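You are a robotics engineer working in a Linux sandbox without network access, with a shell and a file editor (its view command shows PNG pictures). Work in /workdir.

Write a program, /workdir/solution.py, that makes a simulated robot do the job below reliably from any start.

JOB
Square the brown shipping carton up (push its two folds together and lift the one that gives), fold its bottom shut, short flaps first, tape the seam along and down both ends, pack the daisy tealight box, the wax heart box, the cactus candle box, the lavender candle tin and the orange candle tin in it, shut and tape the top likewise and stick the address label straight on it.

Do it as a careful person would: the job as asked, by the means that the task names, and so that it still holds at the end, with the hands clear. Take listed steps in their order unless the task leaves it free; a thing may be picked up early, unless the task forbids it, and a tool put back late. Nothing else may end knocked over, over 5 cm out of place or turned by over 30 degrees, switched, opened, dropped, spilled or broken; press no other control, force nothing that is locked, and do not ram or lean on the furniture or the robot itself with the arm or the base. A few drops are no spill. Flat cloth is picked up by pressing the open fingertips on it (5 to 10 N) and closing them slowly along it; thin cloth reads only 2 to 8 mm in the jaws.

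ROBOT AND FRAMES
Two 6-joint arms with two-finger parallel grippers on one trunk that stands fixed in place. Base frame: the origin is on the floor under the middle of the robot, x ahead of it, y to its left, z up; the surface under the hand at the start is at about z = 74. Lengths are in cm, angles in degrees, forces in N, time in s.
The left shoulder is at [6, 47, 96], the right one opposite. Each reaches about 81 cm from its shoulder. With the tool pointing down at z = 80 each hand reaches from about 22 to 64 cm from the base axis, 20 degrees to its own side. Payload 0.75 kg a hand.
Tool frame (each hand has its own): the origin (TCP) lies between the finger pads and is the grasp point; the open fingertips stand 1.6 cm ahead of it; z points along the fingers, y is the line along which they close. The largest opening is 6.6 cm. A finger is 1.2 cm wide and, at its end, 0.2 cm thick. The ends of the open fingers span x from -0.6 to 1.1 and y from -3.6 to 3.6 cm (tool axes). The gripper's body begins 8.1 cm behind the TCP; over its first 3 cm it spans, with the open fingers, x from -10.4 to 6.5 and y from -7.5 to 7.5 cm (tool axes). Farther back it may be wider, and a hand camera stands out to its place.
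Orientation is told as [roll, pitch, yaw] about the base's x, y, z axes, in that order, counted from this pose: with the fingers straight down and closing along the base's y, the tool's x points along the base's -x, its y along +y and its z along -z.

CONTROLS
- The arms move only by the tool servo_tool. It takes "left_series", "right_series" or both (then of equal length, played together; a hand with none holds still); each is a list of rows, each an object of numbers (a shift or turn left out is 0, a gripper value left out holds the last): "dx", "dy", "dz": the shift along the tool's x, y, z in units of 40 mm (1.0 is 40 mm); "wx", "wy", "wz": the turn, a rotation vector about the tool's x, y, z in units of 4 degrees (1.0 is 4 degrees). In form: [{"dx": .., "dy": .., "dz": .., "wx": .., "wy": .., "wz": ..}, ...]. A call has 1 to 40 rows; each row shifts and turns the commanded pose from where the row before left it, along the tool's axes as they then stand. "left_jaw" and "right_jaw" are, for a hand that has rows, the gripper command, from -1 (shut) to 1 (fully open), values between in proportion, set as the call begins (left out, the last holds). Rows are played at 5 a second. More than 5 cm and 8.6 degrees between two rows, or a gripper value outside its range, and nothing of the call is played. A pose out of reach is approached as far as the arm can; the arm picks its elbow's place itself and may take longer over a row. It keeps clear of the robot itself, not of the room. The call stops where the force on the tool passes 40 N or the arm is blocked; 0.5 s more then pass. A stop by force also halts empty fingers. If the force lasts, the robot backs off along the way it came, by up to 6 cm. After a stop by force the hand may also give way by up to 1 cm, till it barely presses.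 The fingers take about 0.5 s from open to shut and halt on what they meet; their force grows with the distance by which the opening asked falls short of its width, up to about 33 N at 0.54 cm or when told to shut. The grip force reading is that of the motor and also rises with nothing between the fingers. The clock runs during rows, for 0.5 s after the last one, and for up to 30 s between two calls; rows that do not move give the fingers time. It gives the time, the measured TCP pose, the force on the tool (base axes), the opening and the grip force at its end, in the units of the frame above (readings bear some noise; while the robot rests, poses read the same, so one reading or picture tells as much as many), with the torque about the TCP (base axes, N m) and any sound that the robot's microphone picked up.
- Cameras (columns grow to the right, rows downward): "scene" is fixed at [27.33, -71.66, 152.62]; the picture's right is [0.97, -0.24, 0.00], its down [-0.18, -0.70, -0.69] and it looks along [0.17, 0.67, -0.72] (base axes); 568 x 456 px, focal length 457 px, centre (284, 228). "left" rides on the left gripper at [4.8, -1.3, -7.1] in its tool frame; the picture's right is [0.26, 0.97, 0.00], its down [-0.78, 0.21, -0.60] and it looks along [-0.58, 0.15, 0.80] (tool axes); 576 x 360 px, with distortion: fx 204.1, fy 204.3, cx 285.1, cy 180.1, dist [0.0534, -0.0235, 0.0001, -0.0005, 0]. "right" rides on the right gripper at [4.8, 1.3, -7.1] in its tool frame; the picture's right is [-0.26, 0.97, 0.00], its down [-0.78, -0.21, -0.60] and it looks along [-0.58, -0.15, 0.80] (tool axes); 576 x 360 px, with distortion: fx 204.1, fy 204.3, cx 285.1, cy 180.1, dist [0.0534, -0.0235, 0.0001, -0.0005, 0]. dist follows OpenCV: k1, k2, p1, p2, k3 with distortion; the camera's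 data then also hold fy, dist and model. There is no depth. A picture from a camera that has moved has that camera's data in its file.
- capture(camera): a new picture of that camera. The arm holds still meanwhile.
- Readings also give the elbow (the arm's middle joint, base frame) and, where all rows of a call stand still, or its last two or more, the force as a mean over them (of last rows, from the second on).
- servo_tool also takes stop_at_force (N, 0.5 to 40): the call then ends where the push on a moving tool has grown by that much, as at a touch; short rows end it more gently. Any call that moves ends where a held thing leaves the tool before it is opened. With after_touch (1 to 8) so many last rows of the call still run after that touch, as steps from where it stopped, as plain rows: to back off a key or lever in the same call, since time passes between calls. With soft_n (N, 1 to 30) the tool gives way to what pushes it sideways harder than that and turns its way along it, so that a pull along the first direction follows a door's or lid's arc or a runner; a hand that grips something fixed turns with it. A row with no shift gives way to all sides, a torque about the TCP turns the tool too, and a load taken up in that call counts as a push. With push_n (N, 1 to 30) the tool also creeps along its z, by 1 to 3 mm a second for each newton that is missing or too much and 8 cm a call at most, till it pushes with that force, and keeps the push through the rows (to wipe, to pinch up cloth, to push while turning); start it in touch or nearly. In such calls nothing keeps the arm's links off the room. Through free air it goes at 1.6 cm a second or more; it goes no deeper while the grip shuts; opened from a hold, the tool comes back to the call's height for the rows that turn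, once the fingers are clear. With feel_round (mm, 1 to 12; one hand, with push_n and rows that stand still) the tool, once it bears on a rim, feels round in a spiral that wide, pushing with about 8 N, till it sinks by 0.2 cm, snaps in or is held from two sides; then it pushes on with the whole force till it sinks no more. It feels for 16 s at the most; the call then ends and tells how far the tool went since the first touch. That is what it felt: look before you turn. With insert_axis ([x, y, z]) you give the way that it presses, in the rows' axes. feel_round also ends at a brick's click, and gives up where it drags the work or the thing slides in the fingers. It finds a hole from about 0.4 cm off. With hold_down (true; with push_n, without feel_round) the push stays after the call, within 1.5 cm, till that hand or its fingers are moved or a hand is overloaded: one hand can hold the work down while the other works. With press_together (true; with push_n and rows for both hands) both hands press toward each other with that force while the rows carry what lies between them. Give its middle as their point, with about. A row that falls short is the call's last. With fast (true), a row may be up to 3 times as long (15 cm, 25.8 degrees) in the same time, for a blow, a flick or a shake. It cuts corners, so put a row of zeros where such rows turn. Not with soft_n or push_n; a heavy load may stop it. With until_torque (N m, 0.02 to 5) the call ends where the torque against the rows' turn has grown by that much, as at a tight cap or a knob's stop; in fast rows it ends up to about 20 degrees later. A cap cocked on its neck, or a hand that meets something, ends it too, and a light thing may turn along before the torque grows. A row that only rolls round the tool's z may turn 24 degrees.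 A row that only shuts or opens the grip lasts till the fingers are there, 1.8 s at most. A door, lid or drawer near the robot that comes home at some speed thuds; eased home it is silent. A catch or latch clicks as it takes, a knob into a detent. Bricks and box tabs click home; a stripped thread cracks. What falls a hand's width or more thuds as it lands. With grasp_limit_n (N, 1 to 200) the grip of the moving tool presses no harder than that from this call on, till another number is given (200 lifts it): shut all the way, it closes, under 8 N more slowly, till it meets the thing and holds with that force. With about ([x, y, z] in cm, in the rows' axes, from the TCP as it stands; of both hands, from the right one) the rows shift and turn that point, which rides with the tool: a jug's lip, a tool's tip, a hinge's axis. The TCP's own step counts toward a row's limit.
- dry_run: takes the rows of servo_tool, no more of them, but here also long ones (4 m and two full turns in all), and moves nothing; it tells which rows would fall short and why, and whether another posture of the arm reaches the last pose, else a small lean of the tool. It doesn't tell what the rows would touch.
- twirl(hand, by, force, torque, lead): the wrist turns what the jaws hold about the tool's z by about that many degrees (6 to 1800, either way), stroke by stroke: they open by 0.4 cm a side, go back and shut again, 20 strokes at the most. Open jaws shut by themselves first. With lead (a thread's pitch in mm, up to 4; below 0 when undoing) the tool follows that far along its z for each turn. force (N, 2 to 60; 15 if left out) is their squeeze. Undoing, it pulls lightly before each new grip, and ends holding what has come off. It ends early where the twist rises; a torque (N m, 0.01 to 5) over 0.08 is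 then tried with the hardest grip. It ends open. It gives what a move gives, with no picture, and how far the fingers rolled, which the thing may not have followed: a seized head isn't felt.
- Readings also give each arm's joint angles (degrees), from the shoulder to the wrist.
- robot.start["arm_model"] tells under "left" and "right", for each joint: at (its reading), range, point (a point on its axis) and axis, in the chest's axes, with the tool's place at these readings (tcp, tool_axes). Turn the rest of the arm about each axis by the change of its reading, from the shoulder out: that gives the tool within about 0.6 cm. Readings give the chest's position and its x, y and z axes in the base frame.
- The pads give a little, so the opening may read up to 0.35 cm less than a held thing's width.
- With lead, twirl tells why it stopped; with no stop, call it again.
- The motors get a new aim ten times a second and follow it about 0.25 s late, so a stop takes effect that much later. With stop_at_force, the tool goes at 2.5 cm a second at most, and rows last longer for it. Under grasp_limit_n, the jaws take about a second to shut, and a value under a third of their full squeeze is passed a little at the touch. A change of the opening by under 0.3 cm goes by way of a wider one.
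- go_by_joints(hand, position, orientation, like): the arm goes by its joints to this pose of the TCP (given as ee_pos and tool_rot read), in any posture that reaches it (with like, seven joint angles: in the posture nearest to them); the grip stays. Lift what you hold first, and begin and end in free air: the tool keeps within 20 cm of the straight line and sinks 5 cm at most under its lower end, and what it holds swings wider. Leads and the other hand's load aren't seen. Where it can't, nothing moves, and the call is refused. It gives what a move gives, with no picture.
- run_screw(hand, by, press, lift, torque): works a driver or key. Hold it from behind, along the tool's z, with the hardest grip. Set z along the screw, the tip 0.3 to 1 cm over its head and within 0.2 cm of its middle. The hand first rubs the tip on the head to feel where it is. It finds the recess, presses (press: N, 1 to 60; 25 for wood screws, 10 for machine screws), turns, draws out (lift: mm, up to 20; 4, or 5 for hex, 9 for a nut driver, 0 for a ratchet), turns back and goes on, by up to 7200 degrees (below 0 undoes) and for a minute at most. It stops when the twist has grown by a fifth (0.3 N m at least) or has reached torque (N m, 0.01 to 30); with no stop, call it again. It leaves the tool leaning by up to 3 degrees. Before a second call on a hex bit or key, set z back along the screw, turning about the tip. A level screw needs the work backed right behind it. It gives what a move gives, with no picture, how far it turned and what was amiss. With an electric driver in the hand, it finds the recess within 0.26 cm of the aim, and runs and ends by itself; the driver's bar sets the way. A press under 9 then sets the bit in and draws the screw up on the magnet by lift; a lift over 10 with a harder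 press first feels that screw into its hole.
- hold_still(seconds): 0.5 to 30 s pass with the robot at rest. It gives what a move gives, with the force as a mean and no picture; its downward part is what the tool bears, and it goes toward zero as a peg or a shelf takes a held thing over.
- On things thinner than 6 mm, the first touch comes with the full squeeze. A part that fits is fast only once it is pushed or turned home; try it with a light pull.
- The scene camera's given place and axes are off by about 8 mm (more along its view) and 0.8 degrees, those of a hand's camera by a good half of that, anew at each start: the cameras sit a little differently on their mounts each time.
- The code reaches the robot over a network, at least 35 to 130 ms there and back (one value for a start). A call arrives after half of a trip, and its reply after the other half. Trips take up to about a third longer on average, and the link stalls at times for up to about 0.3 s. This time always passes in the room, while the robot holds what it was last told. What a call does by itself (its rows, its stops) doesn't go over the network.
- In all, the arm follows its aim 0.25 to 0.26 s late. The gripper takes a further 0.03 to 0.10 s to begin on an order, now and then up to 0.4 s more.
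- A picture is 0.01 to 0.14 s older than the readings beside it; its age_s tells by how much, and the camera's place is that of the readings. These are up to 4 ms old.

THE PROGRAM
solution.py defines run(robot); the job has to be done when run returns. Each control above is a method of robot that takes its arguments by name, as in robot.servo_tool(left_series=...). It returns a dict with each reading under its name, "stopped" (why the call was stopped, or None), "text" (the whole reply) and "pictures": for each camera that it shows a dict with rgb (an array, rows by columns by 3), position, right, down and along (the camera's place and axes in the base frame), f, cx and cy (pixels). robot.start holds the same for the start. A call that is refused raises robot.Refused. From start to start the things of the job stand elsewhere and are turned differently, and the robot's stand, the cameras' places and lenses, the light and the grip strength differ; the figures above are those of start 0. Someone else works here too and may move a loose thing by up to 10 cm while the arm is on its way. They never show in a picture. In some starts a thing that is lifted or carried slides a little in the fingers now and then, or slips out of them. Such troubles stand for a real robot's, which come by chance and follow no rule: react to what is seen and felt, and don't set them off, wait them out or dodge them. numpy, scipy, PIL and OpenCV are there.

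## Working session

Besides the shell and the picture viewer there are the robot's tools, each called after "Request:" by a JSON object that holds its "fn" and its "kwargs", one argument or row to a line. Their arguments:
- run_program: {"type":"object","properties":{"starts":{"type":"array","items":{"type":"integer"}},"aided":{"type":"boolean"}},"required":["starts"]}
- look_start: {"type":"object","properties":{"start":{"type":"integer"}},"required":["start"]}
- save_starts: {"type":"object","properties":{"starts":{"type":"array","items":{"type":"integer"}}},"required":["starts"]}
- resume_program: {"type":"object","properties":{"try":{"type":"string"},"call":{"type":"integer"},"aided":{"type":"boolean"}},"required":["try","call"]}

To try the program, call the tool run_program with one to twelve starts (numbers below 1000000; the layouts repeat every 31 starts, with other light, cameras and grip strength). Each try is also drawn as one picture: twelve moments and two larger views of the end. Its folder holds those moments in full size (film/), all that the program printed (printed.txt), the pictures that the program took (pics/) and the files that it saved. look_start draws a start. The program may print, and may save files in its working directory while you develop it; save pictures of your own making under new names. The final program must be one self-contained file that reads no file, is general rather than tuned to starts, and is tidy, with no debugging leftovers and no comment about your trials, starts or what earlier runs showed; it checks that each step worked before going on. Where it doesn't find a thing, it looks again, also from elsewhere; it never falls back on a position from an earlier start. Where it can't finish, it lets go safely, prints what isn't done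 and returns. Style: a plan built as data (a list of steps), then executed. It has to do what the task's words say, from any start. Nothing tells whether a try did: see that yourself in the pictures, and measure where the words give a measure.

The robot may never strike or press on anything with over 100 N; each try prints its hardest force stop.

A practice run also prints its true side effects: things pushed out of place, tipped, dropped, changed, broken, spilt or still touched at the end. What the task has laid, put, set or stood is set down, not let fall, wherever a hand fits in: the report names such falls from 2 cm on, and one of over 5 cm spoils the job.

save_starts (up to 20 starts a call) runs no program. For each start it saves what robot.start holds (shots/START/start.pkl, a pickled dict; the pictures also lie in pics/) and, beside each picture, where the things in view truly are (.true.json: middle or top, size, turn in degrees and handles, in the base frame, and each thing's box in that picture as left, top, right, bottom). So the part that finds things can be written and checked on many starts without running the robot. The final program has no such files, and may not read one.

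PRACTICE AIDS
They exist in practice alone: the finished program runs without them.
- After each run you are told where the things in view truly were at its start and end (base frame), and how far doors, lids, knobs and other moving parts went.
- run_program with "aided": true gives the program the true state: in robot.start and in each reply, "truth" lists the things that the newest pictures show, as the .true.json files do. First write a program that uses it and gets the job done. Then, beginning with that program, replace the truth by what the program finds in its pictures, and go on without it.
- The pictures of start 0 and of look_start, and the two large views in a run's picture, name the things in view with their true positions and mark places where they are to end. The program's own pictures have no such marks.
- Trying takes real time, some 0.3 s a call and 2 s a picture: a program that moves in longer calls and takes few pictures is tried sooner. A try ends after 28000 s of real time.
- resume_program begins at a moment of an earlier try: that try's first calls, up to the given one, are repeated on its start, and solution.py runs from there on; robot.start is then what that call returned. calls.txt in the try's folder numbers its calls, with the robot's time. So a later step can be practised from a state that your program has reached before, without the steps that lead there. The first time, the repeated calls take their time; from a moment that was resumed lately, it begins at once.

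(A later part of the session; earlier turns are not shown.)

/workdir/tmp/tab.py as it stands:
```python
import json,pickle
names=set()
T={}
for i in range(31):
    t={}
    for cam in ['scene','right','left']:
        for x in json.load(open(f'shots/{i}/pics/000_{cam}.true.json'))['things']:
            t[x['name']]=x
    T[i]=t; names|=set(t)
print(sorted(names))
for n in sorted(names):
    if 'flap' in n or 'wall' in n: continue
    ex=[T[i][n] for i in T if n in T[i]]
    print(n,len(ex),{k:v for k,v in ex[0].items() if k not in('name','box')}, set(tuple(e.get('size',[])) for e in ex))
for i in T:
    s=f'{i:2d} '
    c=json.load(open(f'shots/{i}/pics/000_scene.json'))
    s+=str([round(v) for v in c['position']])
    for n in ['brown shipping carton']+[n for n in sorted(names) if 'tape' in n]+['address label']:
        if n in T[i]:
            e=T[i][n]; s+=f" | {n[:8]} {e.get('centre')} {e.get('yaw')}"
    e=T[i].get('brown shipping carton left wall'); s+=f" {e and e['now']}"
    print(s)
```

View /workdir/runs/002_start1/pics/000_scene.png

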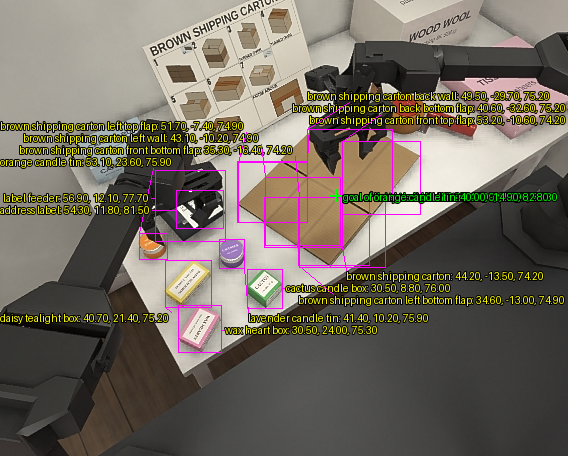

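```bash
cd /workdir; python3 -c "
from PIL import Image
ids=[9,10,11,12,13,14,17,18,20,21,23,30]
im=Image.new('RGB',(568*4,456*3))
for k,i in enumerate(ids):
  im.paste(Image.open(f'shots/{i}/pics/000_scene.png'),((k%4)*568,(k//4)*456))
im.resize((1900,1144),Image.LANCZOS).save('tmp/a.png')
"; cat >> tmp/tab.py <<'E'
print()
for n in sorted(names):
    if 'flap' in n or 'wall' in n:
        for i in [25,4,15,10,30,8]:
            if n in T[i]: print(i,T[i]['brown shipping carton']['centre'],{k:v for k,v in T[i][n].items() if k not in('box','moves')}); break
for i in T: print(i,[ (T[i][n]['centre'][:2]) for n in ['daisy tealight box','wax heart box','cactus candle box','lavender candle tin','orange candle tin']], T[i]['brown shipping carton inside']['top'][:2],T[i]['brown shipping carton inside']['yaw'])
E
python3 tmp/tab.py | tail -42; python3 -c "import mujoco" ; pip list 2>/dev/null
```

```text
25 [39.3, -13.8, 74.2] {'name': 'brown shipping carton back bottom flap', 'centre': [29.9, -30.7, 75.2], 'handles': [[26.4, -34.6, 75.2]], 'axis': [0.0, -1.0, 0.0], 'pivot': [34.2, -30.8, 75.2], 'now': 0.0, 'shut_open': [90.0, 0.0]}
30 [49.8, -13.5, 74.2] {'name': 'brown shipping carton back top flap', 'centre': [59.2, -30.5, 75.2], 'handles': [[62.7, -30.5, 75.2]], 'axis': [0.0, 1.0, 0.0], 'pivot': [54.9, -30.5, 75.2], 'now': 0.0, 'shut_open': [90.0, 0.0]}
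25 [39.3, -13.8, 74.2] {'name': 'brown shipping carton back wall', 'centre': [39.3, -30.8, 75.2], 'axis': [-1.0, 0.0, 0.0], 'pivot': [39.3, -42.8, 75.0], 'now': 178.0, 'shut_open': [90.0, 0.0]}
25 [39.3, -13.8, 74.2] {'name': 'brown shipping carton front bottom flap', 'centre': [29.9, -13.8, 74.2], 'handles': [[26.5, -9.9, 74.2]], 'axis': [0.0, 1.0, 0.0], 'pivot': [34.2, -13.8, 74.2], 'now': 0.0, 'shut_open': [90.0, 0.0]}
25 [39.3, -13.8, 74.2] {'name': 'brown shipping carton front top flap', 'centre': [48.7, -13.8, 74.2], 'handles': [[52.2, -13.8, 74.2]], 'axis': [0.0, -1.0, 0.0], 'pivot': [44.4, -13.8, 74.2], 'now': 0.0, 'shut_open': [90.0, 0.0]}
25 [39.3, -13.8, 74.2] {'name': 'brown shipping carton left bottom flap', 'centre': [30.3, -10.2, 74.9], 'handles': [[26.8, -13.0, 75.0]], 'axis': [0.0, -1.0, 0.03], 'pivot': [34.6, -10.3, 74.9], 'now': 0.0, 'shut_open': [90.0, 0.0]}
25 [39.3, -13.8, 74.2] {'name': 'brown shipping carton left top flap', 'centre': [48.3, -10.3, 74.9], 'handles': [[51.8, -10.3, 74.9]], 'axis': [0.0, 1.0, -0.03], 'pivot': [44.0, -10.3, 74.9], 'now': 0.0, 'shut_open': [90.0, 0.0]}
25 [39.3, -13.8, 74.2] {'name': 'brown shipping carton left wall', 'centre': [39.3, -10.3, 74.9], 'axis': [-1.0, 0.0, 0.0], 'pivot': [39.3, -18.8, 75.0], 'now': 2.0, 'shut_open': [90.0, 0.0]}
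4 [41.4, -9.0, 74.2] {'name': 'brown shipping carton right bottom flap', 'centre': [32.4, -29.5, 74.5], 'handles': [[28.9, -26.8, 74.4]], 'axis': [0.0, 1.0, -0.03], 'pivot': [36.7, -29.5, 74.5], 'now': -0.0, 'shut_open': [90.0, 0.0]}
4 [41.4, -9.0, 74.2] {'name': 'brown shipping carton right wall', 'centre': [41.3, -29.6, 74.5], 'axis': [-1.0, 0.0, 0.0], 'pivot': [41.4, -21.0, 74.3], 'now': 2.0, 'shut_open': [90.0, 0.0]}
0 [[44.3, 22.4], [33.8, 15.2], [48.7, 12.1], [31.0, 5.6], [59.4, 23.6]] [40.0, -14.6] -73.0
1 [[40.7, 21.4], [30.5, 24.0], [30.5, 8.8], [41.4, 10.2], [53.1, 23.6]] [40.0, -14.9] -72.0
2 [[39.5, 12.3], [29.9, 15.2], [29.3, 6.4], [47.9, 6.3], [47.6, 17.8]] [33.9, -18.8] -66.0
3 [[49.2, 28.1], [37.0, 28.3], [40.9, 14.6], [52.3, 18.1], [63.7, 30.6]] [45.4, -3.5] -79.0
4 [[45.7, 24.0], [33.9, 23.8], [36.0, 11.4], [45.3, 10.8], [62.4, 26.6]] [36.9, -9.0] -90.0
5 [[51.1, 17.7], [39.2, 19.6], [40.7, 11.1], [32.8, -4.4], [68.5, 21.3]] [44.7, -11.0] -95.0
6 [[46.2, 21.8], [34.6, 19.2], [34.1, 8.0], [48.3, 7.9], [56.1, 24.3]] [36.3, -13.9] -86.0
7 [[44.6, 24.4], [60.4, 26.7], [34.3, 10.5], [46.0, 8.7], [32.1, 21.5]] [41.3, -12.6] -80.0
8 [[43.0, 19.6], [33.2, 24.3], [37.4, 7.5], [45.5, 7.5], [58.2, 24.0]] [33.6, -11.1] -91.0
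9 [[39.7, 15.6], [30.1, 13.8], [31.2, 2.4], [45.0, 0.9], [56.1, 13.6]] [37.5, -24.8] -74.0
10 [[45.3, 27.0], [37.3, 30.6], [32.7, 14.9], [47.9, 13.5], [59.6, 30.8]] [45.3, -3.5] -90.0
11 [[42.2, 21.9], [33.7, 25.1], [31.8, 11.5], [46.2, 9.4], [59.5, 24.9]] [37.3, -11.9] -84.0
12 [[43.0, 14.9], [32.3, 22.8], [32.9, 12.4], [59.4, 24.7], [49.1, 26.1]] [40.4, -8.4] -105.0
13 [[48.8, 23.9], [30.3, 23.1], [40.4, 5.3], [41.5, 14.6], [61.2, 24.4]] [45.0, -12.7] -97.0
14 [[45.5, 15.8], [35.3, 12.9], [36.2, 2.5], [46.1, 6.7], [55.8, 20.7]] [45.3, -13.5] -90.0
15 [[40.3, 22.0], [60.1, 25.5], [29.1, 11.9], [46.3, 12.2], [48.9, 26.7]] [40.3, -8.5] -90.0
16 [[43.9, 22.5], [33.4, 26.7], [30.9, 10.1], [41.1, 10.5], [56.0, 25.2]] [38.8, -9.7] -102.0
17 [[43.4, 16.8], [33.4, 17.0], [39.7, 3.8], [49.4, 2.4], [59.5, 19.1]] [45.6, -16.2] -97.0
18 [[39.8, 20.1], [28.7, 15.2], [30.0, 6.1], [43.9, 6.1], [54.2, 25.0]] [35.3, -13.1] -82.0
19 [[43.9, 28.3], [34.9, 22.8], [38.5, 12.0], [50.1, 14.0], [52.2, 28.8]] [40.1, -8.6] -85.0
20 [[39.7, 14.1], [29.7, 13.4], [31.8, 1.3], [45.3, 2.0], [48.6, 14.5]] [33.2, -22.0] -65.0
21 [[40.4, 10.0], [30.9, 9.6], [32.2, -2.2], [47.1, -1.5], [51.3, 14.8]] [46.7, -18.0] -96.0
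22 [[42.6, 29.7], [32.7, 27.5], [35.4, 17.6], [44.1, 18.1], [60.9, 29.1]] [37.9, -0.5] -91.0
23 [[36.7, 13.6], [29.1, 18.8], [30.8, 4.1], [39.9, 4.4], [51.8, 20.1]] [29.3, -17.1] -75.0
24 [[50.2, 30.9], [37.9, 27.1], [34.7, 13.4], [43.2, 12.8], [72.4, 30.1]] [39.9, -6.3] -89.0
25 [[44.6, 23.4], [36.4, 25.7], [32.4, 14.3], [43.3, 10.6], [57.3, 26.3]] [34.8, -13.8] -90.0
26 [[47.9, 16.5], [41.2, 17.6], [34.3, 6.5], [48.4, 5.9], [65.4, 18.9]] [41.3, -13.2] -100.0
27 [[39.6, 19.9], [64.1, 24.5], [31.3, 8.8], [40.7, 8.5], [31.2, 24.5]] [34.8, -12.5] -71.0
28 [[40.3, 17.0], [31.8, 16.5], [32.3, 5.5], [45.0, 4.8], [50.7, 22.6]] [43.8, -14.0] -92.0
29 [[51.2, 17.9], [36.0, 11.6], [45.5, 9.3], [53.4, 9.1], [64.3, 19.6]] [39.4, -15.2] -73.0
30 [[46.3, 20.4], [36.8, 16.5], [34.3, 7.5], [46.3, 5.5], [63.4, 19.4]] [45.3, -13.5] -90.0
```

View /workdir/tmp/a.png

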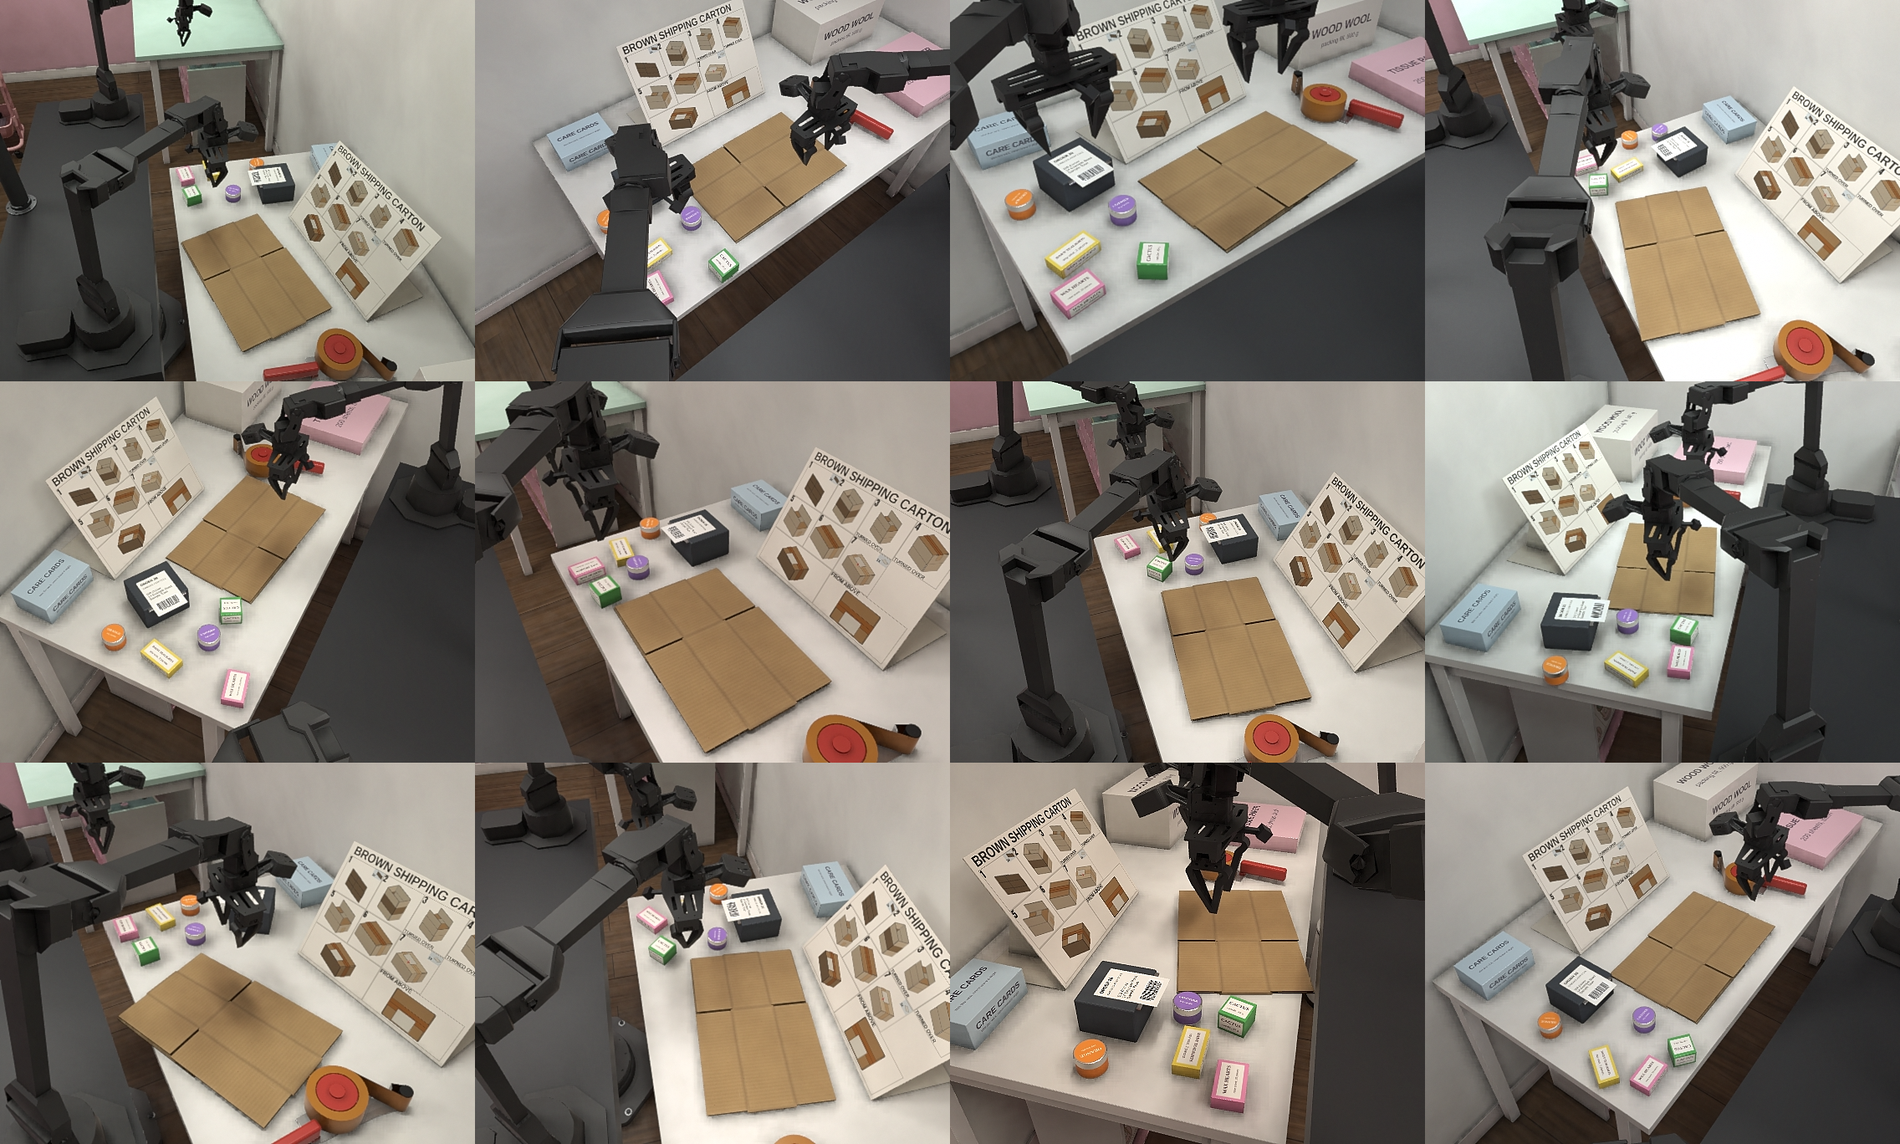

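```bash
cd /workdir; mkdir -p dev; cat > dev/lib0.py <<'E'
import numpy as np, time, json
from scipy.spatial.transform import Rotation as Rot
np.set_printoptions(precision=2, suppress=True, linewidth=160)
R0 = np.diag([-1., 1., -1.])
def rpy(r, p, y): return Rot.from_euler('xyz', [r, p, y], degrees=True).as_matrix() @ R0
def to_rpy(R): return Rot.from_matrix(R @ R0).as_euler('xyz', degrees=True)
def rot(axis, deg):
    a = np.asarray(axis, float); return Rot.from_rotvec(a / np.linalg.norm(a) * np.radians(deg)).as_matrix()
def V(*a): return np.array(a, float)
class Bot:
    def __init__(s, robot):
        s.r = robot; s.last = robot.start; s.n = 0
        s.cmd = {h: s.pose(h) for h in ('left', 'right')}
    def pose(s, h): return V(*s.last[h + '_ee_pos']), rpy(*s.last[h + '_tool_rot'])
    def show(s, tag='', hs=('left', 'right')):
        for h in hs:
            p, R = s.pose(h); c, Rc = s.cmd[h]
            print(f"#{s.n} {tag} {h[0]} t={s.last['clock']} p={p} rpy={to_rpy(R)} err={p-c} aerr={np.degrees(Rot.from_matrix(R@Rc.T).as_rotvec())} F={s.last[h+'_force']} w={s.last[h+'_grip_width']} {s.last['stopped'] or ''}")
    def rows(s, h, poses):
        p, R = s.cmd[h]; out = []
        for q, Q in poses:
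            d = R.T @ (q - p) / 4; w = np.degrees(Rot.from_matrix(R.T @ Q).as_rotvec()) / 4
            out.append(dict(zip(('dx', 'dy', 'dz', 'wx', 'wy', 'wz'), map(float, np.r_[d, w])))); p, R = q, Q
        return out
    def play(s, left=None, right=None, **kw):
        n = len(left or right)
        for i in range(0, n, 40):
            a = {}
            for h, P in (('left', left), ('right', right)):
                if P: a[h + '_series'] = s.rows(h, P[i:i + 40]); s.cmd[h] = P[i:i + 40][-1]
            s.last = s.r.servo_tool(**a, **kw); s.n += 1
            if s.last['stopped']:
                print('STOP', s.last['stopped'])
                for h, P in (('left', left), ('right', right)):
                    if P: s.cmd[h] = s.pose(h)
                break
        return s.last
    def move(s, left=None, right=None, v=3., w=7., hold=0, **kw):
        T = {h: (V(*t[0]), s.cmd[h][1] if t[1] is None else t[1]) for h, t in (('left', left), ('right', right)) if t is not None}
        n = 1
        for h, (q, Q) in T.items():
            p, R = s.cmd[h]
            n = max(n, int(np.ceil(np.linalg.norm(q - p) / v)), int(np.ceil(np.degrees(Rot.from_matrix(R.T @ Q).magnitude()) / w)))
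        P = {}
        for h, (q, Q) in T.items():
            p, R = s.cmd[h]; rv = Rot.from_matrix(R.T @ Q).as_rotvec()
            P[h] = [(p + (q - p) * k / n, R @ Rot.from_rotvec(rv * k / n).as_matrix()) for k in range(1, n + 1)] + [(q, Q)] * hold
        return s.play(**P, **kw)
    def cap(s, c):
        s.last = s.r.capture(camera=c); s.n += 1; return s.last['pictures'][c]
    def truth(s):
        t = s.last.get('truth'); return t
E
cat dev/lib0.py > solution.py; cat >> solution.py <<'E'
def run(robot):
    import os
    b = Bot(robot); print(os.getcwd())
    print(str(b.truth())[:600])
    b.show('start')
    for k in range(3):
        t=time.time(); b.move(right=b.cmd['right'], hold=2); b.show('zero', ['right']); print(time.time()-t, list(b.last['pictures']))
    print(b.last['text']); print(b.last.keys())
    b.move(right=((40,-54,96), rpy(0,0,0)), left=((35,30,105),rpy(0,0,0))); b.show()
    for k in range(2):
        b.move(right=b.cmd['right'], hold=2); b.show('zero', ['right'])
    b.cap('right'); print(b.truth()); b.cap('scene')
    b.move(right=((46,-56,86), rpy(0,20,0))); b.show('',['right']); b.cap('right')
    b.move(right=((56,-56,88), rpy(0,10,0))); b.show('',['right']); b.cap('right')
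    b.move(right=((48,-60,86), rpy(0,10,-90))); b.show('',['right']); b.cap('right')
    b.move(right=((48,-50,86), rpy(0,0,0))); 
    b.move(right=((48,-52,86), rpy(0,10,90))); b.show('',['right']); b.cap('right')
    b.move(right=((48,-40,100), rpy(0,0,15)));
    b.move(right=((52,-12,97), rpy(0,-40,15))); b.show('',['right']); b.cap('right')
    b.move(right=((50,-16,88), rpy(0,-40,15))); b.show('',['right']); b.cap('right'); b.cap('scene')
E
```

```text
(no output)
```

Request:
{"fn": "run_program", "kwargs": {
  "starts": [23],
  "aided": true
}}

```text
start 23: the program ran to its end; ended at 29 s after 23 calls; force stops 0; side effects: none; picture: runs/004_start23/film.png
truly, at the start (base frame, cm): brown shipping carton middle [33.6, -16.0, 74.2], turned -75.0 degrees; daisy tealight box middle [36.7, 13.6, 75.2], turned 92.0 degrees; brown shipping carton inside top [29.3, -17.1, 82.8], turned -75.0 degrees; wax heart box middle [29.1, 18.8, 75.3], turned -86.0 degrees; cactus candle box middle [30.8, 4.1, 76.0], turned 165.0 degrees; lavender candle tin middle [39.9, 4.4, 75.9], turned 172.0 degrees; orange candle tin middle [51.8, 20.1, 75.9], turned 46.0 degrees; address label middle [49.1, 7.5, 81.5], turned -90.0 degrees; brown shipping carton back top flap middle [47.2, -29.9, 75.2], turned to 0.0 degrees (shut 90.0, open 0.0); brown shipping carton back wall middle [38.1, -32.3, 75.2], turned to 178.0 degrees (shut 90.0, open 0.0); brown shipping carton back bottom flap middle [29.1, -34.8, 75.2], turned to 0.0 degrees (shut 90.0, open 0.0); brown shipping carton front top flap middle [42.7, -13.5, 74.2], turned to 0.0 degrees (shut 90.0, open 0.0); brown shipping carton left top flap middle [41.4, -10.2, 74.9], turned to 0.0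 degrees (shut 90.0, open 0.0); label feeder middle [51.7, 7.5, 77.7], turned -90.0 degrees; red tape gun middle [43.0, -54.8, 76.9], turned -12.0 degrees; brown shipping carton left wall middle [32.7, -12.6, 74.9], turned to 2.0 degrees (shut 90.0, open 0.0)
truly, at the end (base frame, cm): brown shipping carton middle [33.6, -16.0, 74.2], turned -75.0 degrees; daisy tealight box middle [36.7, 13.6, 75.2], turned 92.0 degrees; brown shipping carton inside top [29.3, -17.1, 82.8], turned -75.0 degrees; wax heart box middle [29.1, 18.8, 75.3], turned -86.0 degrees; cactus candle box middle [30.8, 4.1, 76.0], turned 165.0 degrees; lavender candle tin middle [39.9, 4.4, 75.9], turned 172.0 degrees; orange candle tin middle [51.8, 20.1, 75.9], turned 46.0 degrees; address label middle [49.1, 7.5, 81.5], turned -90.0 degrees; brown shipping carton front top flap middle [42.7, -13.5, 74.2], turned to 0.0 degrees (shut 90.0, open 0.0); brown shipping carton left top flap middle [41.4, -10.2, 74.9], turned to 0.0 degrees (shut 90.0, open 0.0); brown shipping carton back top flap middle [47.2, -29.9, 75.2], turned to 0.0 degrees (shut 90.0, open 0.0); brown shipping carton left wall middle [32.7, -12.6, 74.9], turned to 2.0 degrees (shut 90.0, open 0.0); carton leaflet middle [74.5, -17.0, 87.3], turned -90.0 degrees; label feeder middle [51.7, 7.5, 77.7], turned -90.0 degrees; brown shipping carton back wall middle [38.1, -32.3, 75.2], turned to 178.0 degrees (shut 90.0, open 0.0); brown shipping carton left bottom flap middle [24.0, -14.9, 74.9], turned to 0.0 degrees (shut 90.0, open 0.0)
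truly, parts that move: brown shipping carton back top flap turns from 90 (shut) to 0 (open) degrees: 0 at the start, 0 to 0 on the way, 0 at the end; brown shipping carton back wall turns from 90 (shut) to 0 (open) degrees: 178 at the start, 178 to 178 on the way, 178 at the end; brown shipping carton back bottom flap turns from 90 (shut) to 0 (open) degrees: 0 at the start, 0 to 0 on the way, 0 at the end; brown shipping carton front top flap turns from 90 (shut) to 0 (open) degrees: 0 at the start, 0 to 0 on the way, 0 at the end; brown shipping carton left top flap turns from 90 (shut) to 0 (open) degrees: 0 at the start, 0 to 0 on the way, 0 at the end; brown shipping carton left wall turns from 90 (shut) to 0 (open) degrees: 2 at the start, 2 to 2 on the way, 2 at the end; brown shipping carton front bottom flap turns from 90 (shut) to 0 (open) degrees: 0 at the start, 0 to 0 on the way, 0 at the end; brown shipping carton right wall turns from 90 (shut) to 0 (open) degrees: 2 at the start, 2 to 2 on the way, 2 at the end
 [74.0, 77.8]}, {'name': 'address label', 'centre': [49.1, 7.5, 81.5], 'size': [7.6, 11.4, 0.0], 'yaw': -90.0, 'tilt': 0, 'foot_top_z': [81.4, 81.6]}, {'name': 'red tape gun', 'centre': [43.0, -54.8, 76.9], 'size': [30.7, 12.5, 5.8], 'yaw': -12.0, 'tilt': 0, 'foot_top_z': [74.0, 79.8], 'handles': [[33.5, -54.6, 76.9]]}, {'name': 'brown shipping carton right wall', 'centre': [39.1, -35.7, 74.5], 'moves': 'turns', 'axis': [-0.96, -0.26, 0.0], 'pivot': [36.8, -27.5, 74.3], 'now': 2.0, 'shut_open': [90.0, 0.0]}, {'name': 'brown shipping carton right bottom flap', 'centre': [30.4, -38.1, 74.5], 'handles': [[26.3, -36.4, 74.4]], 'moves': 'turns', 'axis': [-0.26, 0.96, -0.03], 'pivot': [34.5, -37.0, 74.5], 'now': -0.0, 'shut_open': [90.0, 0.0]}, {'name':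 'brown shipping carton back wall', 'centre': [38.1, -32.3, 75.2], 'moves': 'turns', 'axis': [-0.96, -0.26, 0.0], 'pivot': [41.3, -43.9, 75.0], 'now': 178.0, 'shut_open': [90.0, 0.0]}, {'name': 'brown shipping carton back bottom flap', 'centre': [29.1, -34.8, 75.2], 'handles': [[26.7, -39.5, 75.2]], 'moves': 'turns', 'axis': [0.26, -0.96, 0.0], 'pivot': [33.2, -33.7, 75.2], 'now': 0.0, 'shut_open': [90.0, 0.0]}, {'name': 'brown shipping carton back top flap', 'centre': [47.2, -29.9, 75.2], 'handles': [[50.5, -28.9, 75.2]], 'moves': 'turns', 'axis': [-0.26, 0.96, 0.0], 'pivot': [43.0, -31.0, 75.2], 'now': 0.0, 'shut_open': [90.0, 0.0]}, {'name': 'label feeder', 'centre': [51.7, 7.5, 77.7], 'size': [12.0, 11.8, 7.5], 'yaw': -90.0, 'tilt': 0, 'foot_top_z': [74.0, 81.5]}, {'name': 'tissue paper box', 'centre': [39.8, -91.0, 76.5], 'size': [30.0, 28.0, 5.0], 'yaw': -92.0, 'tilt': 0, 'foot_top_z': [74.0, 79.0]}]
#9  r t=10.2 p=[ 46.   -55.77  86.03] rpy=[ 0.9 19.2  0.1] err=[0.   0.23 0.03] aerr=[ 0.85 -0.8  -0.2 ] F=[-11.9, 2.4, 0.9] w=6.61 
#11  r t=11.7 p=[ 55.77 -55.98  88.36] rpy=[ 0.5  9.9 -0. ] err=[-0.23  0.02  0.36] aerr=[ 0.49 -0.1  -0.09] F=[-14.9, 1.9, -0.4] w=6.61 
#13  r t=15.0 p=[ 47.91 -59.65  84.97] rpy=[ -1.4  11.  -89.6] err=[-0.09  0.35 -1.03] aerr=[1.   1.38 0.66] F=[12.2, -4.3, -2.5] w=6.61 
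#16  r t=21.6 p=[ 47.98 -51.96  85.3 ] rpy=[ 0.7  9.1 89.4] err=[-0.02  0.04 -0.7 ] aerr=[ 0.9   0.69 -0.72] F=[10.0, -0.7, -1.4] w=6.61 
#19  r t=27.2 p=[ 51.96 -12.53  97.3 ] rpy=[ -0.4 -39.8  15. ] err=[-0.04 -0.53  0.3 ] aerr=[-0.35  0.11 -0.26] F=[-8.1, -6.7, -0.5] w=6.61 
#21  r t=28.7 p=[ 50.31 -15.83  88.87] rpy=[  0.1 -40.8  14.7] err=[0.31 0.17 0.87] aerr=[ 0.28 -0.75 -0.24] F=[0.8, 1.1, 4.4] w=6.61
```

```bash
cd /workdir/runs/004_start23; ls . pics film; cut -c1-400 printed.txt | head -50; cat calls.txt | head -30
```

```text
.:
calls.txt
film
film.png
pics
printed.txt
solution.py

film:
00_0s.png
01_6s.png
02_6s.png
03_9s.png
04_15s.png
05_15s.png
06_22s.png
07_22s.png
08_27s.png
09_29s.png
10_29s.png
11_29s.png

pics:
000_left.json
000_left.png
000_right.json
000_right.png
000_scene.json
000_scene.png
008_right.json
008_right.png
009_scene.json
009_scene.png
011_right.json
011_right.png
013_right.json
013_right.png
016_right.json
016_right.png
020_right.json
020_right.png
024_right.json
024_right.png
026_right.json
026_right.png
027_scene.json
027_scene.png
/workdir/runs/004_start23
[{'name': 'brown shipping carton', 'centre': [33.6, -16.0, 74.2], 'size': [24.0, 10.1, 0.4], 'yaw': -75.0, 'tilt': 0, 'foot_top_z': [74.0, 74.3]}, {'name': 'daisy tealight box', 'centre': [36.7, 13.6, 75.2], 'size': [9.0, 4.6, 2.4], 'yaw': 92.0, 'tilt': 0, 'foot_top_z': [74.0, 76.4]}, {'name': 'brown shipping carton inside', 'top': [29.3, -17.1, 82.8], 'size': [22.8, 15.8], 'yaw': -75.0}, {'name':
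#0 start l t=0.0 p=[ 34.09   9.71 103.74] rpy=[ 0.7  0.4 -0. ] err=[0. 0. 0.] aerr=[0. 0. 0.] F=[-0.8, -0.3, 0.0] w=6.6 
#0 start r t=0.0 p=[ 47.05 -30.69  97.6 ] rpy=[0.  0.7 0.1] err=[0. 0. 0.] aerr=[0. 0. 0.] F=[-0.9, -0.1, 0.6] w=6.61 
#1 zero r t=1.2 p=[ 47.09 -30.68  97.59] rpy=[0.  0.6 0.1] err=[ 0.04  0.01 -0.01] aerr=[ 0.  -0.1  0. ] F=[5.6, 2.5, 1.7] w=6.61 
0.7444005012512207 []
#2 zero r t=2.4 p=[ 47.08 -30.68  97.57] rpy=[0.  0.6 0.1] err=[ 0.03  0.01 -0.03] aerr=[ 0.  -0.1  0. ] F=[3.5, 1.2, 1.7] w=6.61 
0.7160162925720215 []
#3 zero r t=3.6 p=[ 47.07 -30.68  97.56] rpy=[0.  0.6 0.1] err=[ 0.02  0.01 -0.04] aerr=[ 0.  -0.1  0. ] F=[3.5, 1.2, 2.3] w=6.61 
0.6692633628845215 []
clock: 3.6
left_ee_pos: [34.07, 9.72, 103.79]
left_tool_rot: [0.7, 0.5, -0.1]
left_force: [-4.2, 6.8, -3.7]
left_mean force: [-4.21, 5.7, -3.97]
left_moment: [-0.22, -0.11, 0.0]
left_grip_width: 6.6
left_finger_force: 0.0
left_joint angles: [53.0, 22.7, 0.0, 62.7, 0.0, 95.5, 52.9]
left_elbow: [16.41, 33.46, 121.13]
right_ee_pos: [47.07, -30.68, 97.56]
right_tool_rot: [0.0, 0.6, 0.1]
right_force: [3.5, 1.2, 2.3]
right_mean force: [4.22, 1.36, 1.68]
right_moment: [0.0, 0.14, 0.02]
right_grip_width: 6.61
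right_finger_force: 0.1
right_joint angles: [21.6, 17.8, 0.0, 82.1, 0.2, 80.7, 21.4]
right_elbow: [19.4, -41.28, 122.63]
right joints allow a turn about the tool's z of: [150.0, -190.0]
chest position: [-0.01, 0.02, 96.01]
chest axes: [[1.0, 0.0, 0.0], [0.0, 1.0, 0.0], [0.0, 0.0, 1.0]]
dict_keys(['stopped', 'text', 'clock', 'left_ee_pos', 'left_tool_rot', 'left_force', 'left_mean force', 'left_moment', 'left_grip_width', 'left_finger_force', 'left_joint angles', 'left_elbow', 'right_ee_pos', 'right_tool_rot', 'right_force', 'right_mean force', 'right_moment', 'right_grip_width', 'right_finger_force', 'right_joint angles', 'right_elbow', "right joints allow a turn about the tool'
#4  l t=6.1 p=[ 35.05  29.63 104.67] rpy=[-0.1  0.6 -0.1] err=[ 0.05 -0.37 -0.33] aerr=[-0.1  0.6 -0.1] F=[7.7, -6.4, 4.5] w=6.6 
#4  r t=6.1 p=[ 40.13 -53.79  95.57] rpy=[0.7 0.8 0.1] err=[ 0.13  0.21 -0.43] aerr=[0.7 0.8 0.1] F=[10.3, -1.7, 0.2] w=6.61 
#5 zero r t=7.3 p=[ 40.1  -53.84  95.56] rpy=[0.7 0.8 0. ] err=[ 0.1   0.16 -0.44] aerr=[ 0.7  0.8 -0. ] F=[10.2, -1.3, 0.0] w=6.61 
#6 zero r t=8.5 p=[ 40.08 -53.84  95.56] rpy=[0.7 0.8 0. ] err=[ 0.08  0.16 -0.44] aerr=[ 0.7  0.8 -0. ] F=[8.3, -1.2, 0.9] w=6.61 
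[{'name': 'brown shipping carton', 'centre': [33.6, -16.0, 74.2], 'size': [24.0, 10.1, 0.4], 'yaw': -75.0, 'tilt': 0, 'foot_top_z': [74.0, 74.3]}, {'name': 'daisy tealight box', 'centre': [36.7, 13.6, 75.2], 'size': [9.0, 4.6, 2.4], 'yaw': 92.0, 'tilt': 0, 'foot_top_z': [74.0, 76.4]}, {'name': 'brown shipping carton inside', 'top': [29.3, -17.1, 82.8], 'size': [22.8, 15.8], 'yaw': -75.0}, {'name':
#9  r t=10.2 p=[ 46.   -55.77  86.03] rpy=[ 0.9 19.2  0.1] err=[0.   0.23 0.03] aerr=[ 0.85 -0.8  -0.2 ] F=[-11.9, 2.4, 0.9] w=6.61 
#11  r t=11.7 p=[ 55.77 -55.98  88.36] rpy=[ 0.5  9.9 -0. ] err=[-0.23  0.02  0.36] aerr=[ 0.49 -0.1  -0.09] F=[-14.9, 1.9, -0.4] w=6.61 
#13  r t=15.0 p=[ 47.91 -59.65  84.97] rpy=[ -1.4  11.  -89.6] err=[-0.09  0.35 -1.03] aerr=[1.   1.38 0.66] F=[12.2, -4.3, -2.5] w=6.61 
#16  r t=21.6 p=[ 47.98 -51.96  85.3 ] rpy=[ 0.7  9.1 89.4] err=[-0.02  0.04 -0.7 ] aerr=[ 0.9   0.69 -0.72] F=[10.0, -0.7, -1.4] w=6.61 
#19  r t=27.2 p=[ 51.96 -12.53  97.3 ] rpy=[ -0.4 -39.8  15. ] err=[-0.04 -0.53  0.3 ] aerr=[-0.35  0.11 -0.26] F=[-8.1, -6.7, -0.5] w=6.61 
#21  r t=28.7 p=[ 50.31 -15.83  88.87] rpy=[  0.1 -40.8  14.7] err=[0.31 0.17 0.87] aerr=[ 0.28 -0.75 -0.24] F=[0.8, 1.1, 4.4] w=6.61 
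1 1.2 s servo_tool
2 2.4 s servo_tool
3 3.6 s servo_tool
4 6.1 s servo_tool
5 7.3 s servo_tool
6 8.5 s servo_tool
7 8.6 s capture
8 8.7 s capture
9 10.2 s servo_tool
10 10.3 s capture
11 11.7 s servo_tool
12 11.8 s capture
13 15.0 s servo_tool
14 15.1 s capture
15 18.4 s servo_tool
16 21.6 s servo_tool
17 21.7 s capture
18 24.6 s servo_tool
19 27.2 s servo_tool
20 27.3 s capture
21 28.7 s servo_tool
22 28.8 s capture
23 28.9 s capture
```

```bash
cd /workdir; cat > dev/mont.py <<'E'
#!/usr/bin/env python3
"""mont.py cols scale file[:x0,y0,x1,y1] ... -> tmp/a.png"""
import sys
from PIL import Image, ImageDraw
cols=int(sys.argv[1]); sc=float(sys.argv[2]); ims=[]
for f in sys.argv[3:]:
    n,*c=f.split(':'); im=Image.open(n).convert('RGB')
    if c: im=im.crop(tuple(map(int,c[0].split(','))))
    im=im.resize((int(im.width*sc),int(im.height*sc)),Image.LANCZOS)
    ImageDraw.Draw(im).text((2,2),'/'.join(n.split('/')[-3:]).replace('pics/',''),fill=(255,255,0)); ims.append(im)
w=max(i.width for i in ims); h=max(i.height for i in ims)
o=Image.new('RGB',(w*cols,h*((len(ims)+cols-1)//cols)))
for k,i in enumerate(ims): o.paste(i,((k%cols)*w,(k//cols)*h))
o.save('/workdir/tmp/a.png'); print(o.size)
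E
chmod +x dev/mont.py; cd runs/004_start23/pics; ../../../dev/mont.py 2 1.6 008_right.png 011_right.png 013_right.png 016_right.png 020_right.png 024_right.png
```

```text
(1842, 1728)
```

View /workdir/tmp/a.png

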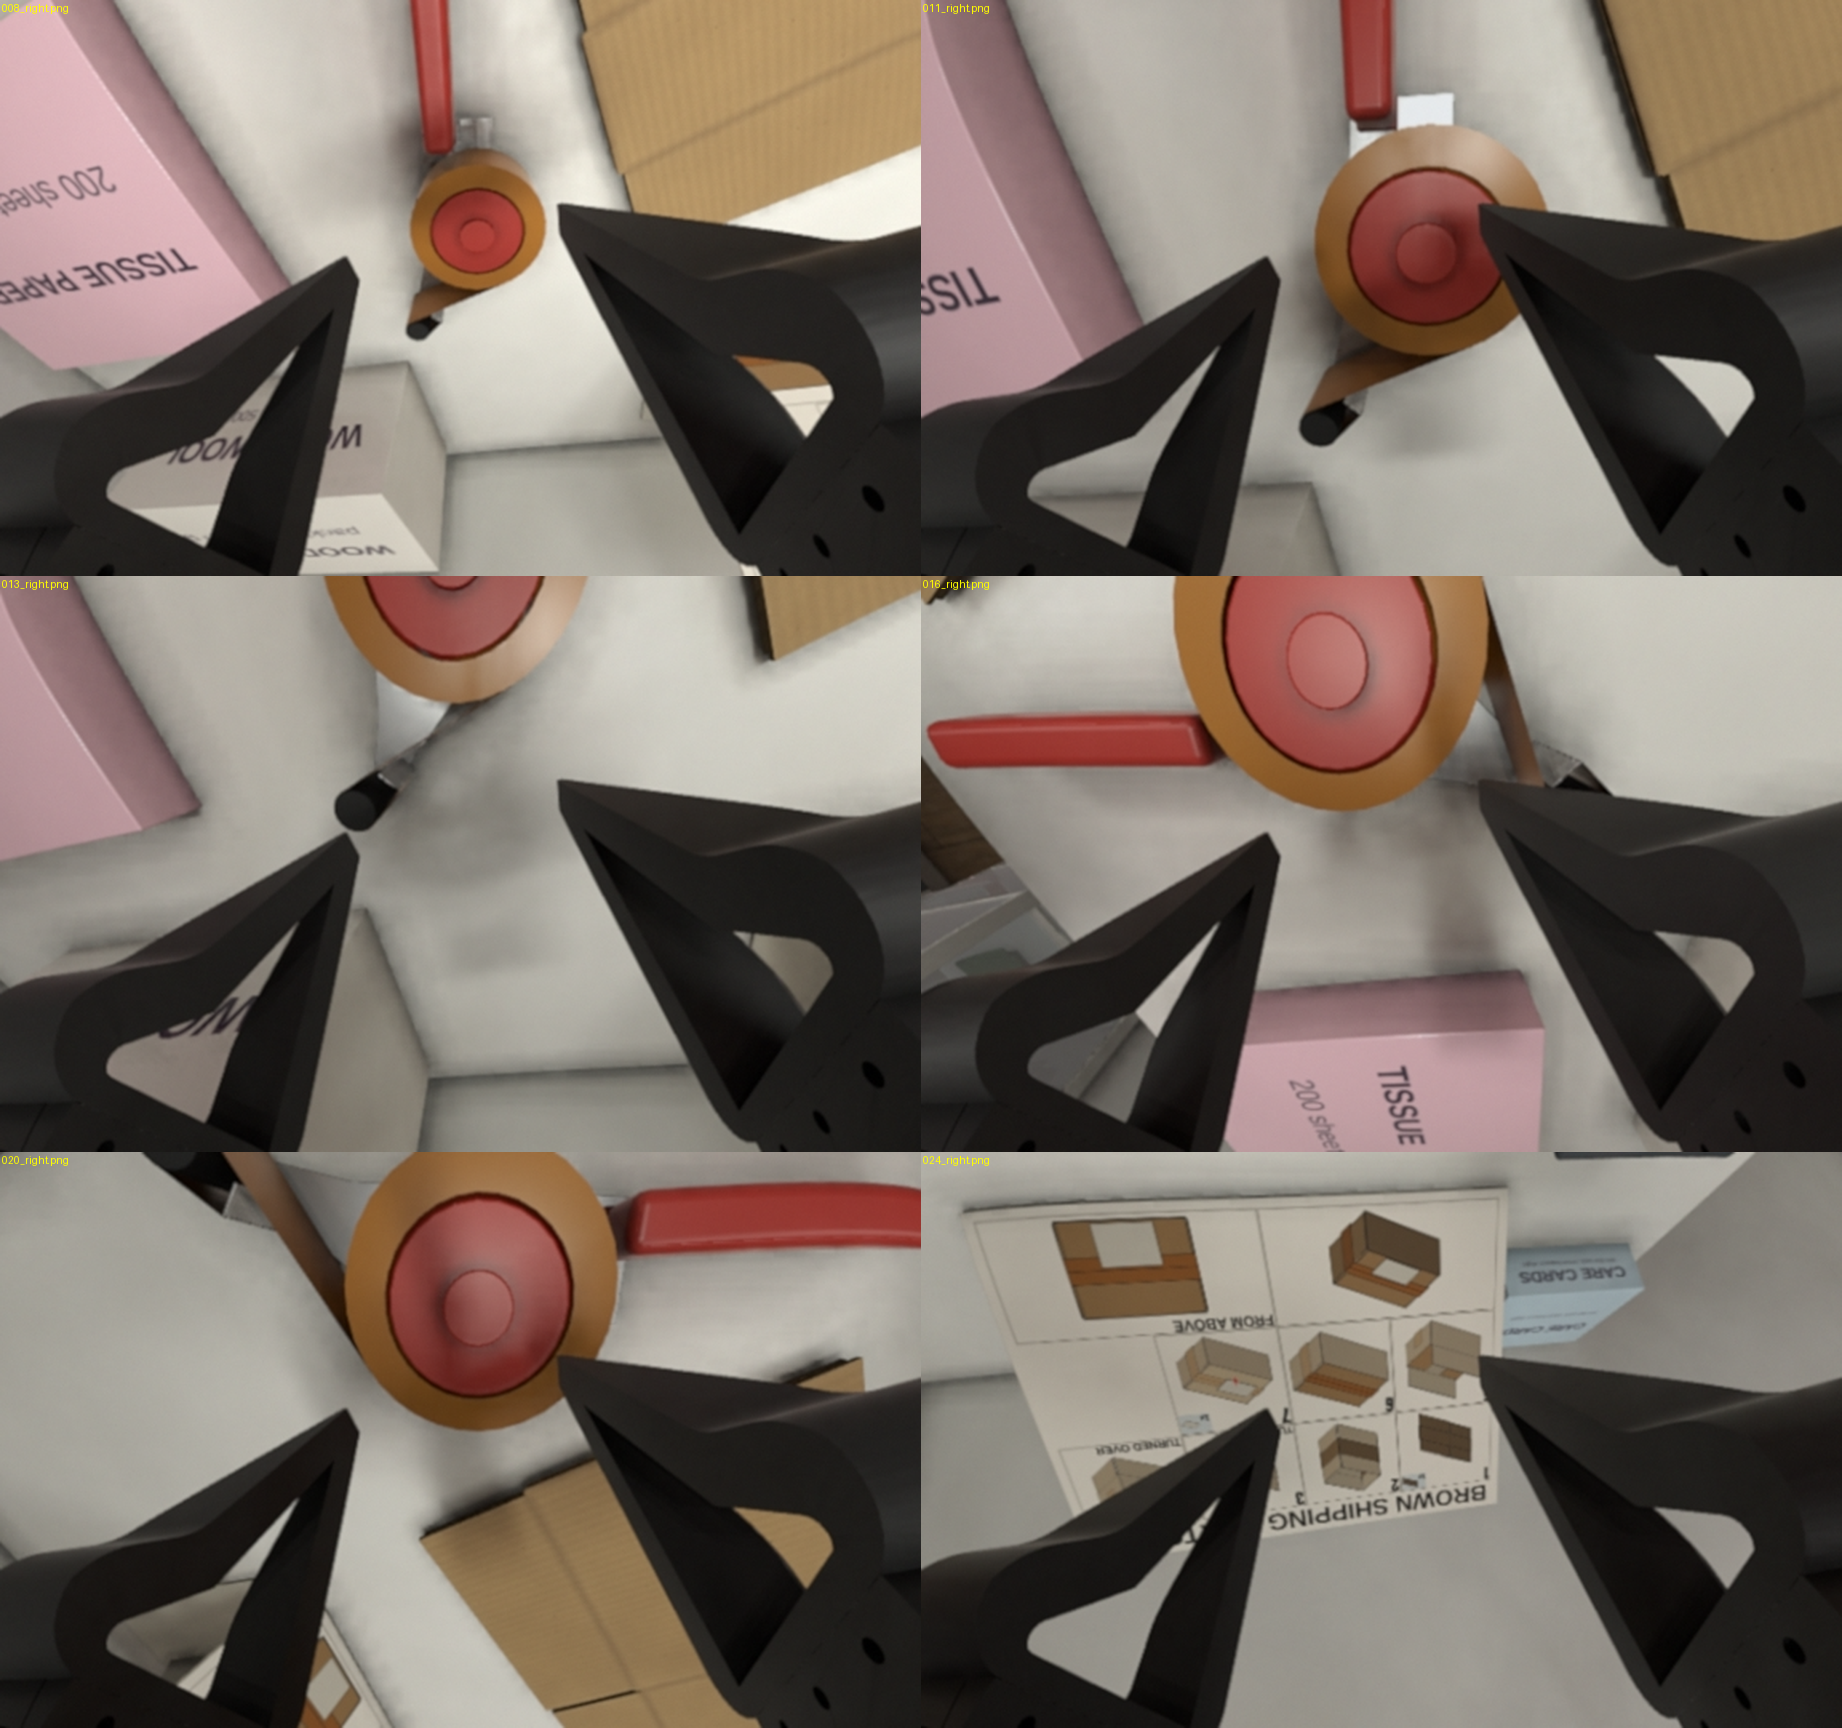

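View /workdir/runs/004_start23/film.png

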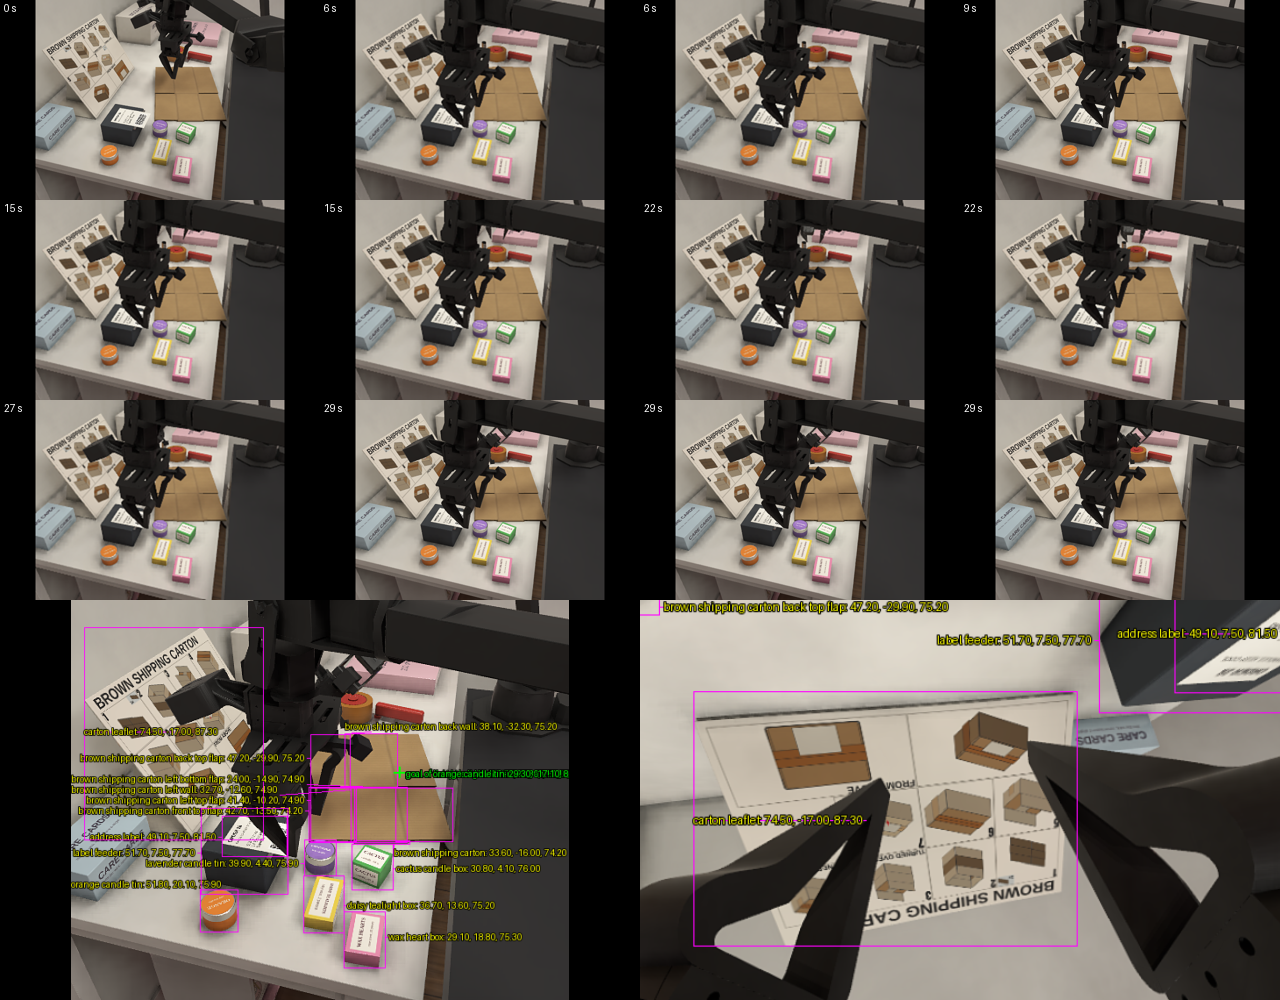

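```bash
cd /workdir; cat >> dev/lib0.py <<'E'
    def cam_in_tool(s, h):
        st = s.r.start
        sg = 1 if h == 'left' else -1
        r = V(0.2588*sg, 0.9659, 0); a = V(-0.58, 0.1554*sg, 0.80); a -= r*(a@r); a /= np.linalg.norm(a)
        return V(4.8, -1.3*sg, -7.1), np.c_[r, np.cross(a, r), a]
    def look_pose(s, h, eye, target, side, up_deg=18):
        """tool pose with camera at eye, target up_deg above image centre; image 'down' towards side"""
        eye, target = V(*eye), V(*target)
        a = target - eye; a /= np.linalg.norm(a); d = V(*side) - a*(a@V(*side)); d /= np.linalg.norm(d)
        r = np.cross(d, a); C = np.c_[r, d, a] @ rot((1,0,0), -up_deg)
        c, Ct = s.cam_in_tool(h); R = C @ Ct.T
        return eye - R @ c, R
    def thing(s, name):
        for t in s.last.get('truth') or []:
            if t['name'].endswith(name): return t
E
cat dev/lib0.py > solution.py; cat >> solution.py <<'E'
def run(robot):
    b = Bot(robot)
    b.move(right=((45,-54,96), rpy(0,0,0)), left=((25,45,115),rpy(0,0,0)))
    T=V(57,-61,77)
    for eye,tg,side in [((44,-56,104),(44,-56,77),(1,0,0)),((57,-61,90),T,(1,0,0)),((57,-61,87),T,(1,0,0)),((56,-52,88),T,(0,-1,0)),((62,-54,88),T,(-.5,-1,0)),((55,-58,95),T,(1,0,0)),((55,-69,88),T,(0,1,0)),((62,-67,88),T,(-.5,1,0)),((44,-56,98),(44,-56,77),(0,1,0)),((38,-50,90),(40,-53,75),(1,0,0))]:
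        P=b.look_pose('right',eye,tg,side,20 if eye[2]>97 else 10)
        print(P[0],to_rpy(P[1]))
        b.move(right=(b.cmd['right'][0]+V(0,0,5),None))
        b.move(right=(P[0]+V(0,0,5),P[1])); b.move(right=(P[0]+V(0,0,max(0,82.5-P[0][2])),P[1])); b.show('',['right']); b.cap('right')
E
```

```text
(no output)
```

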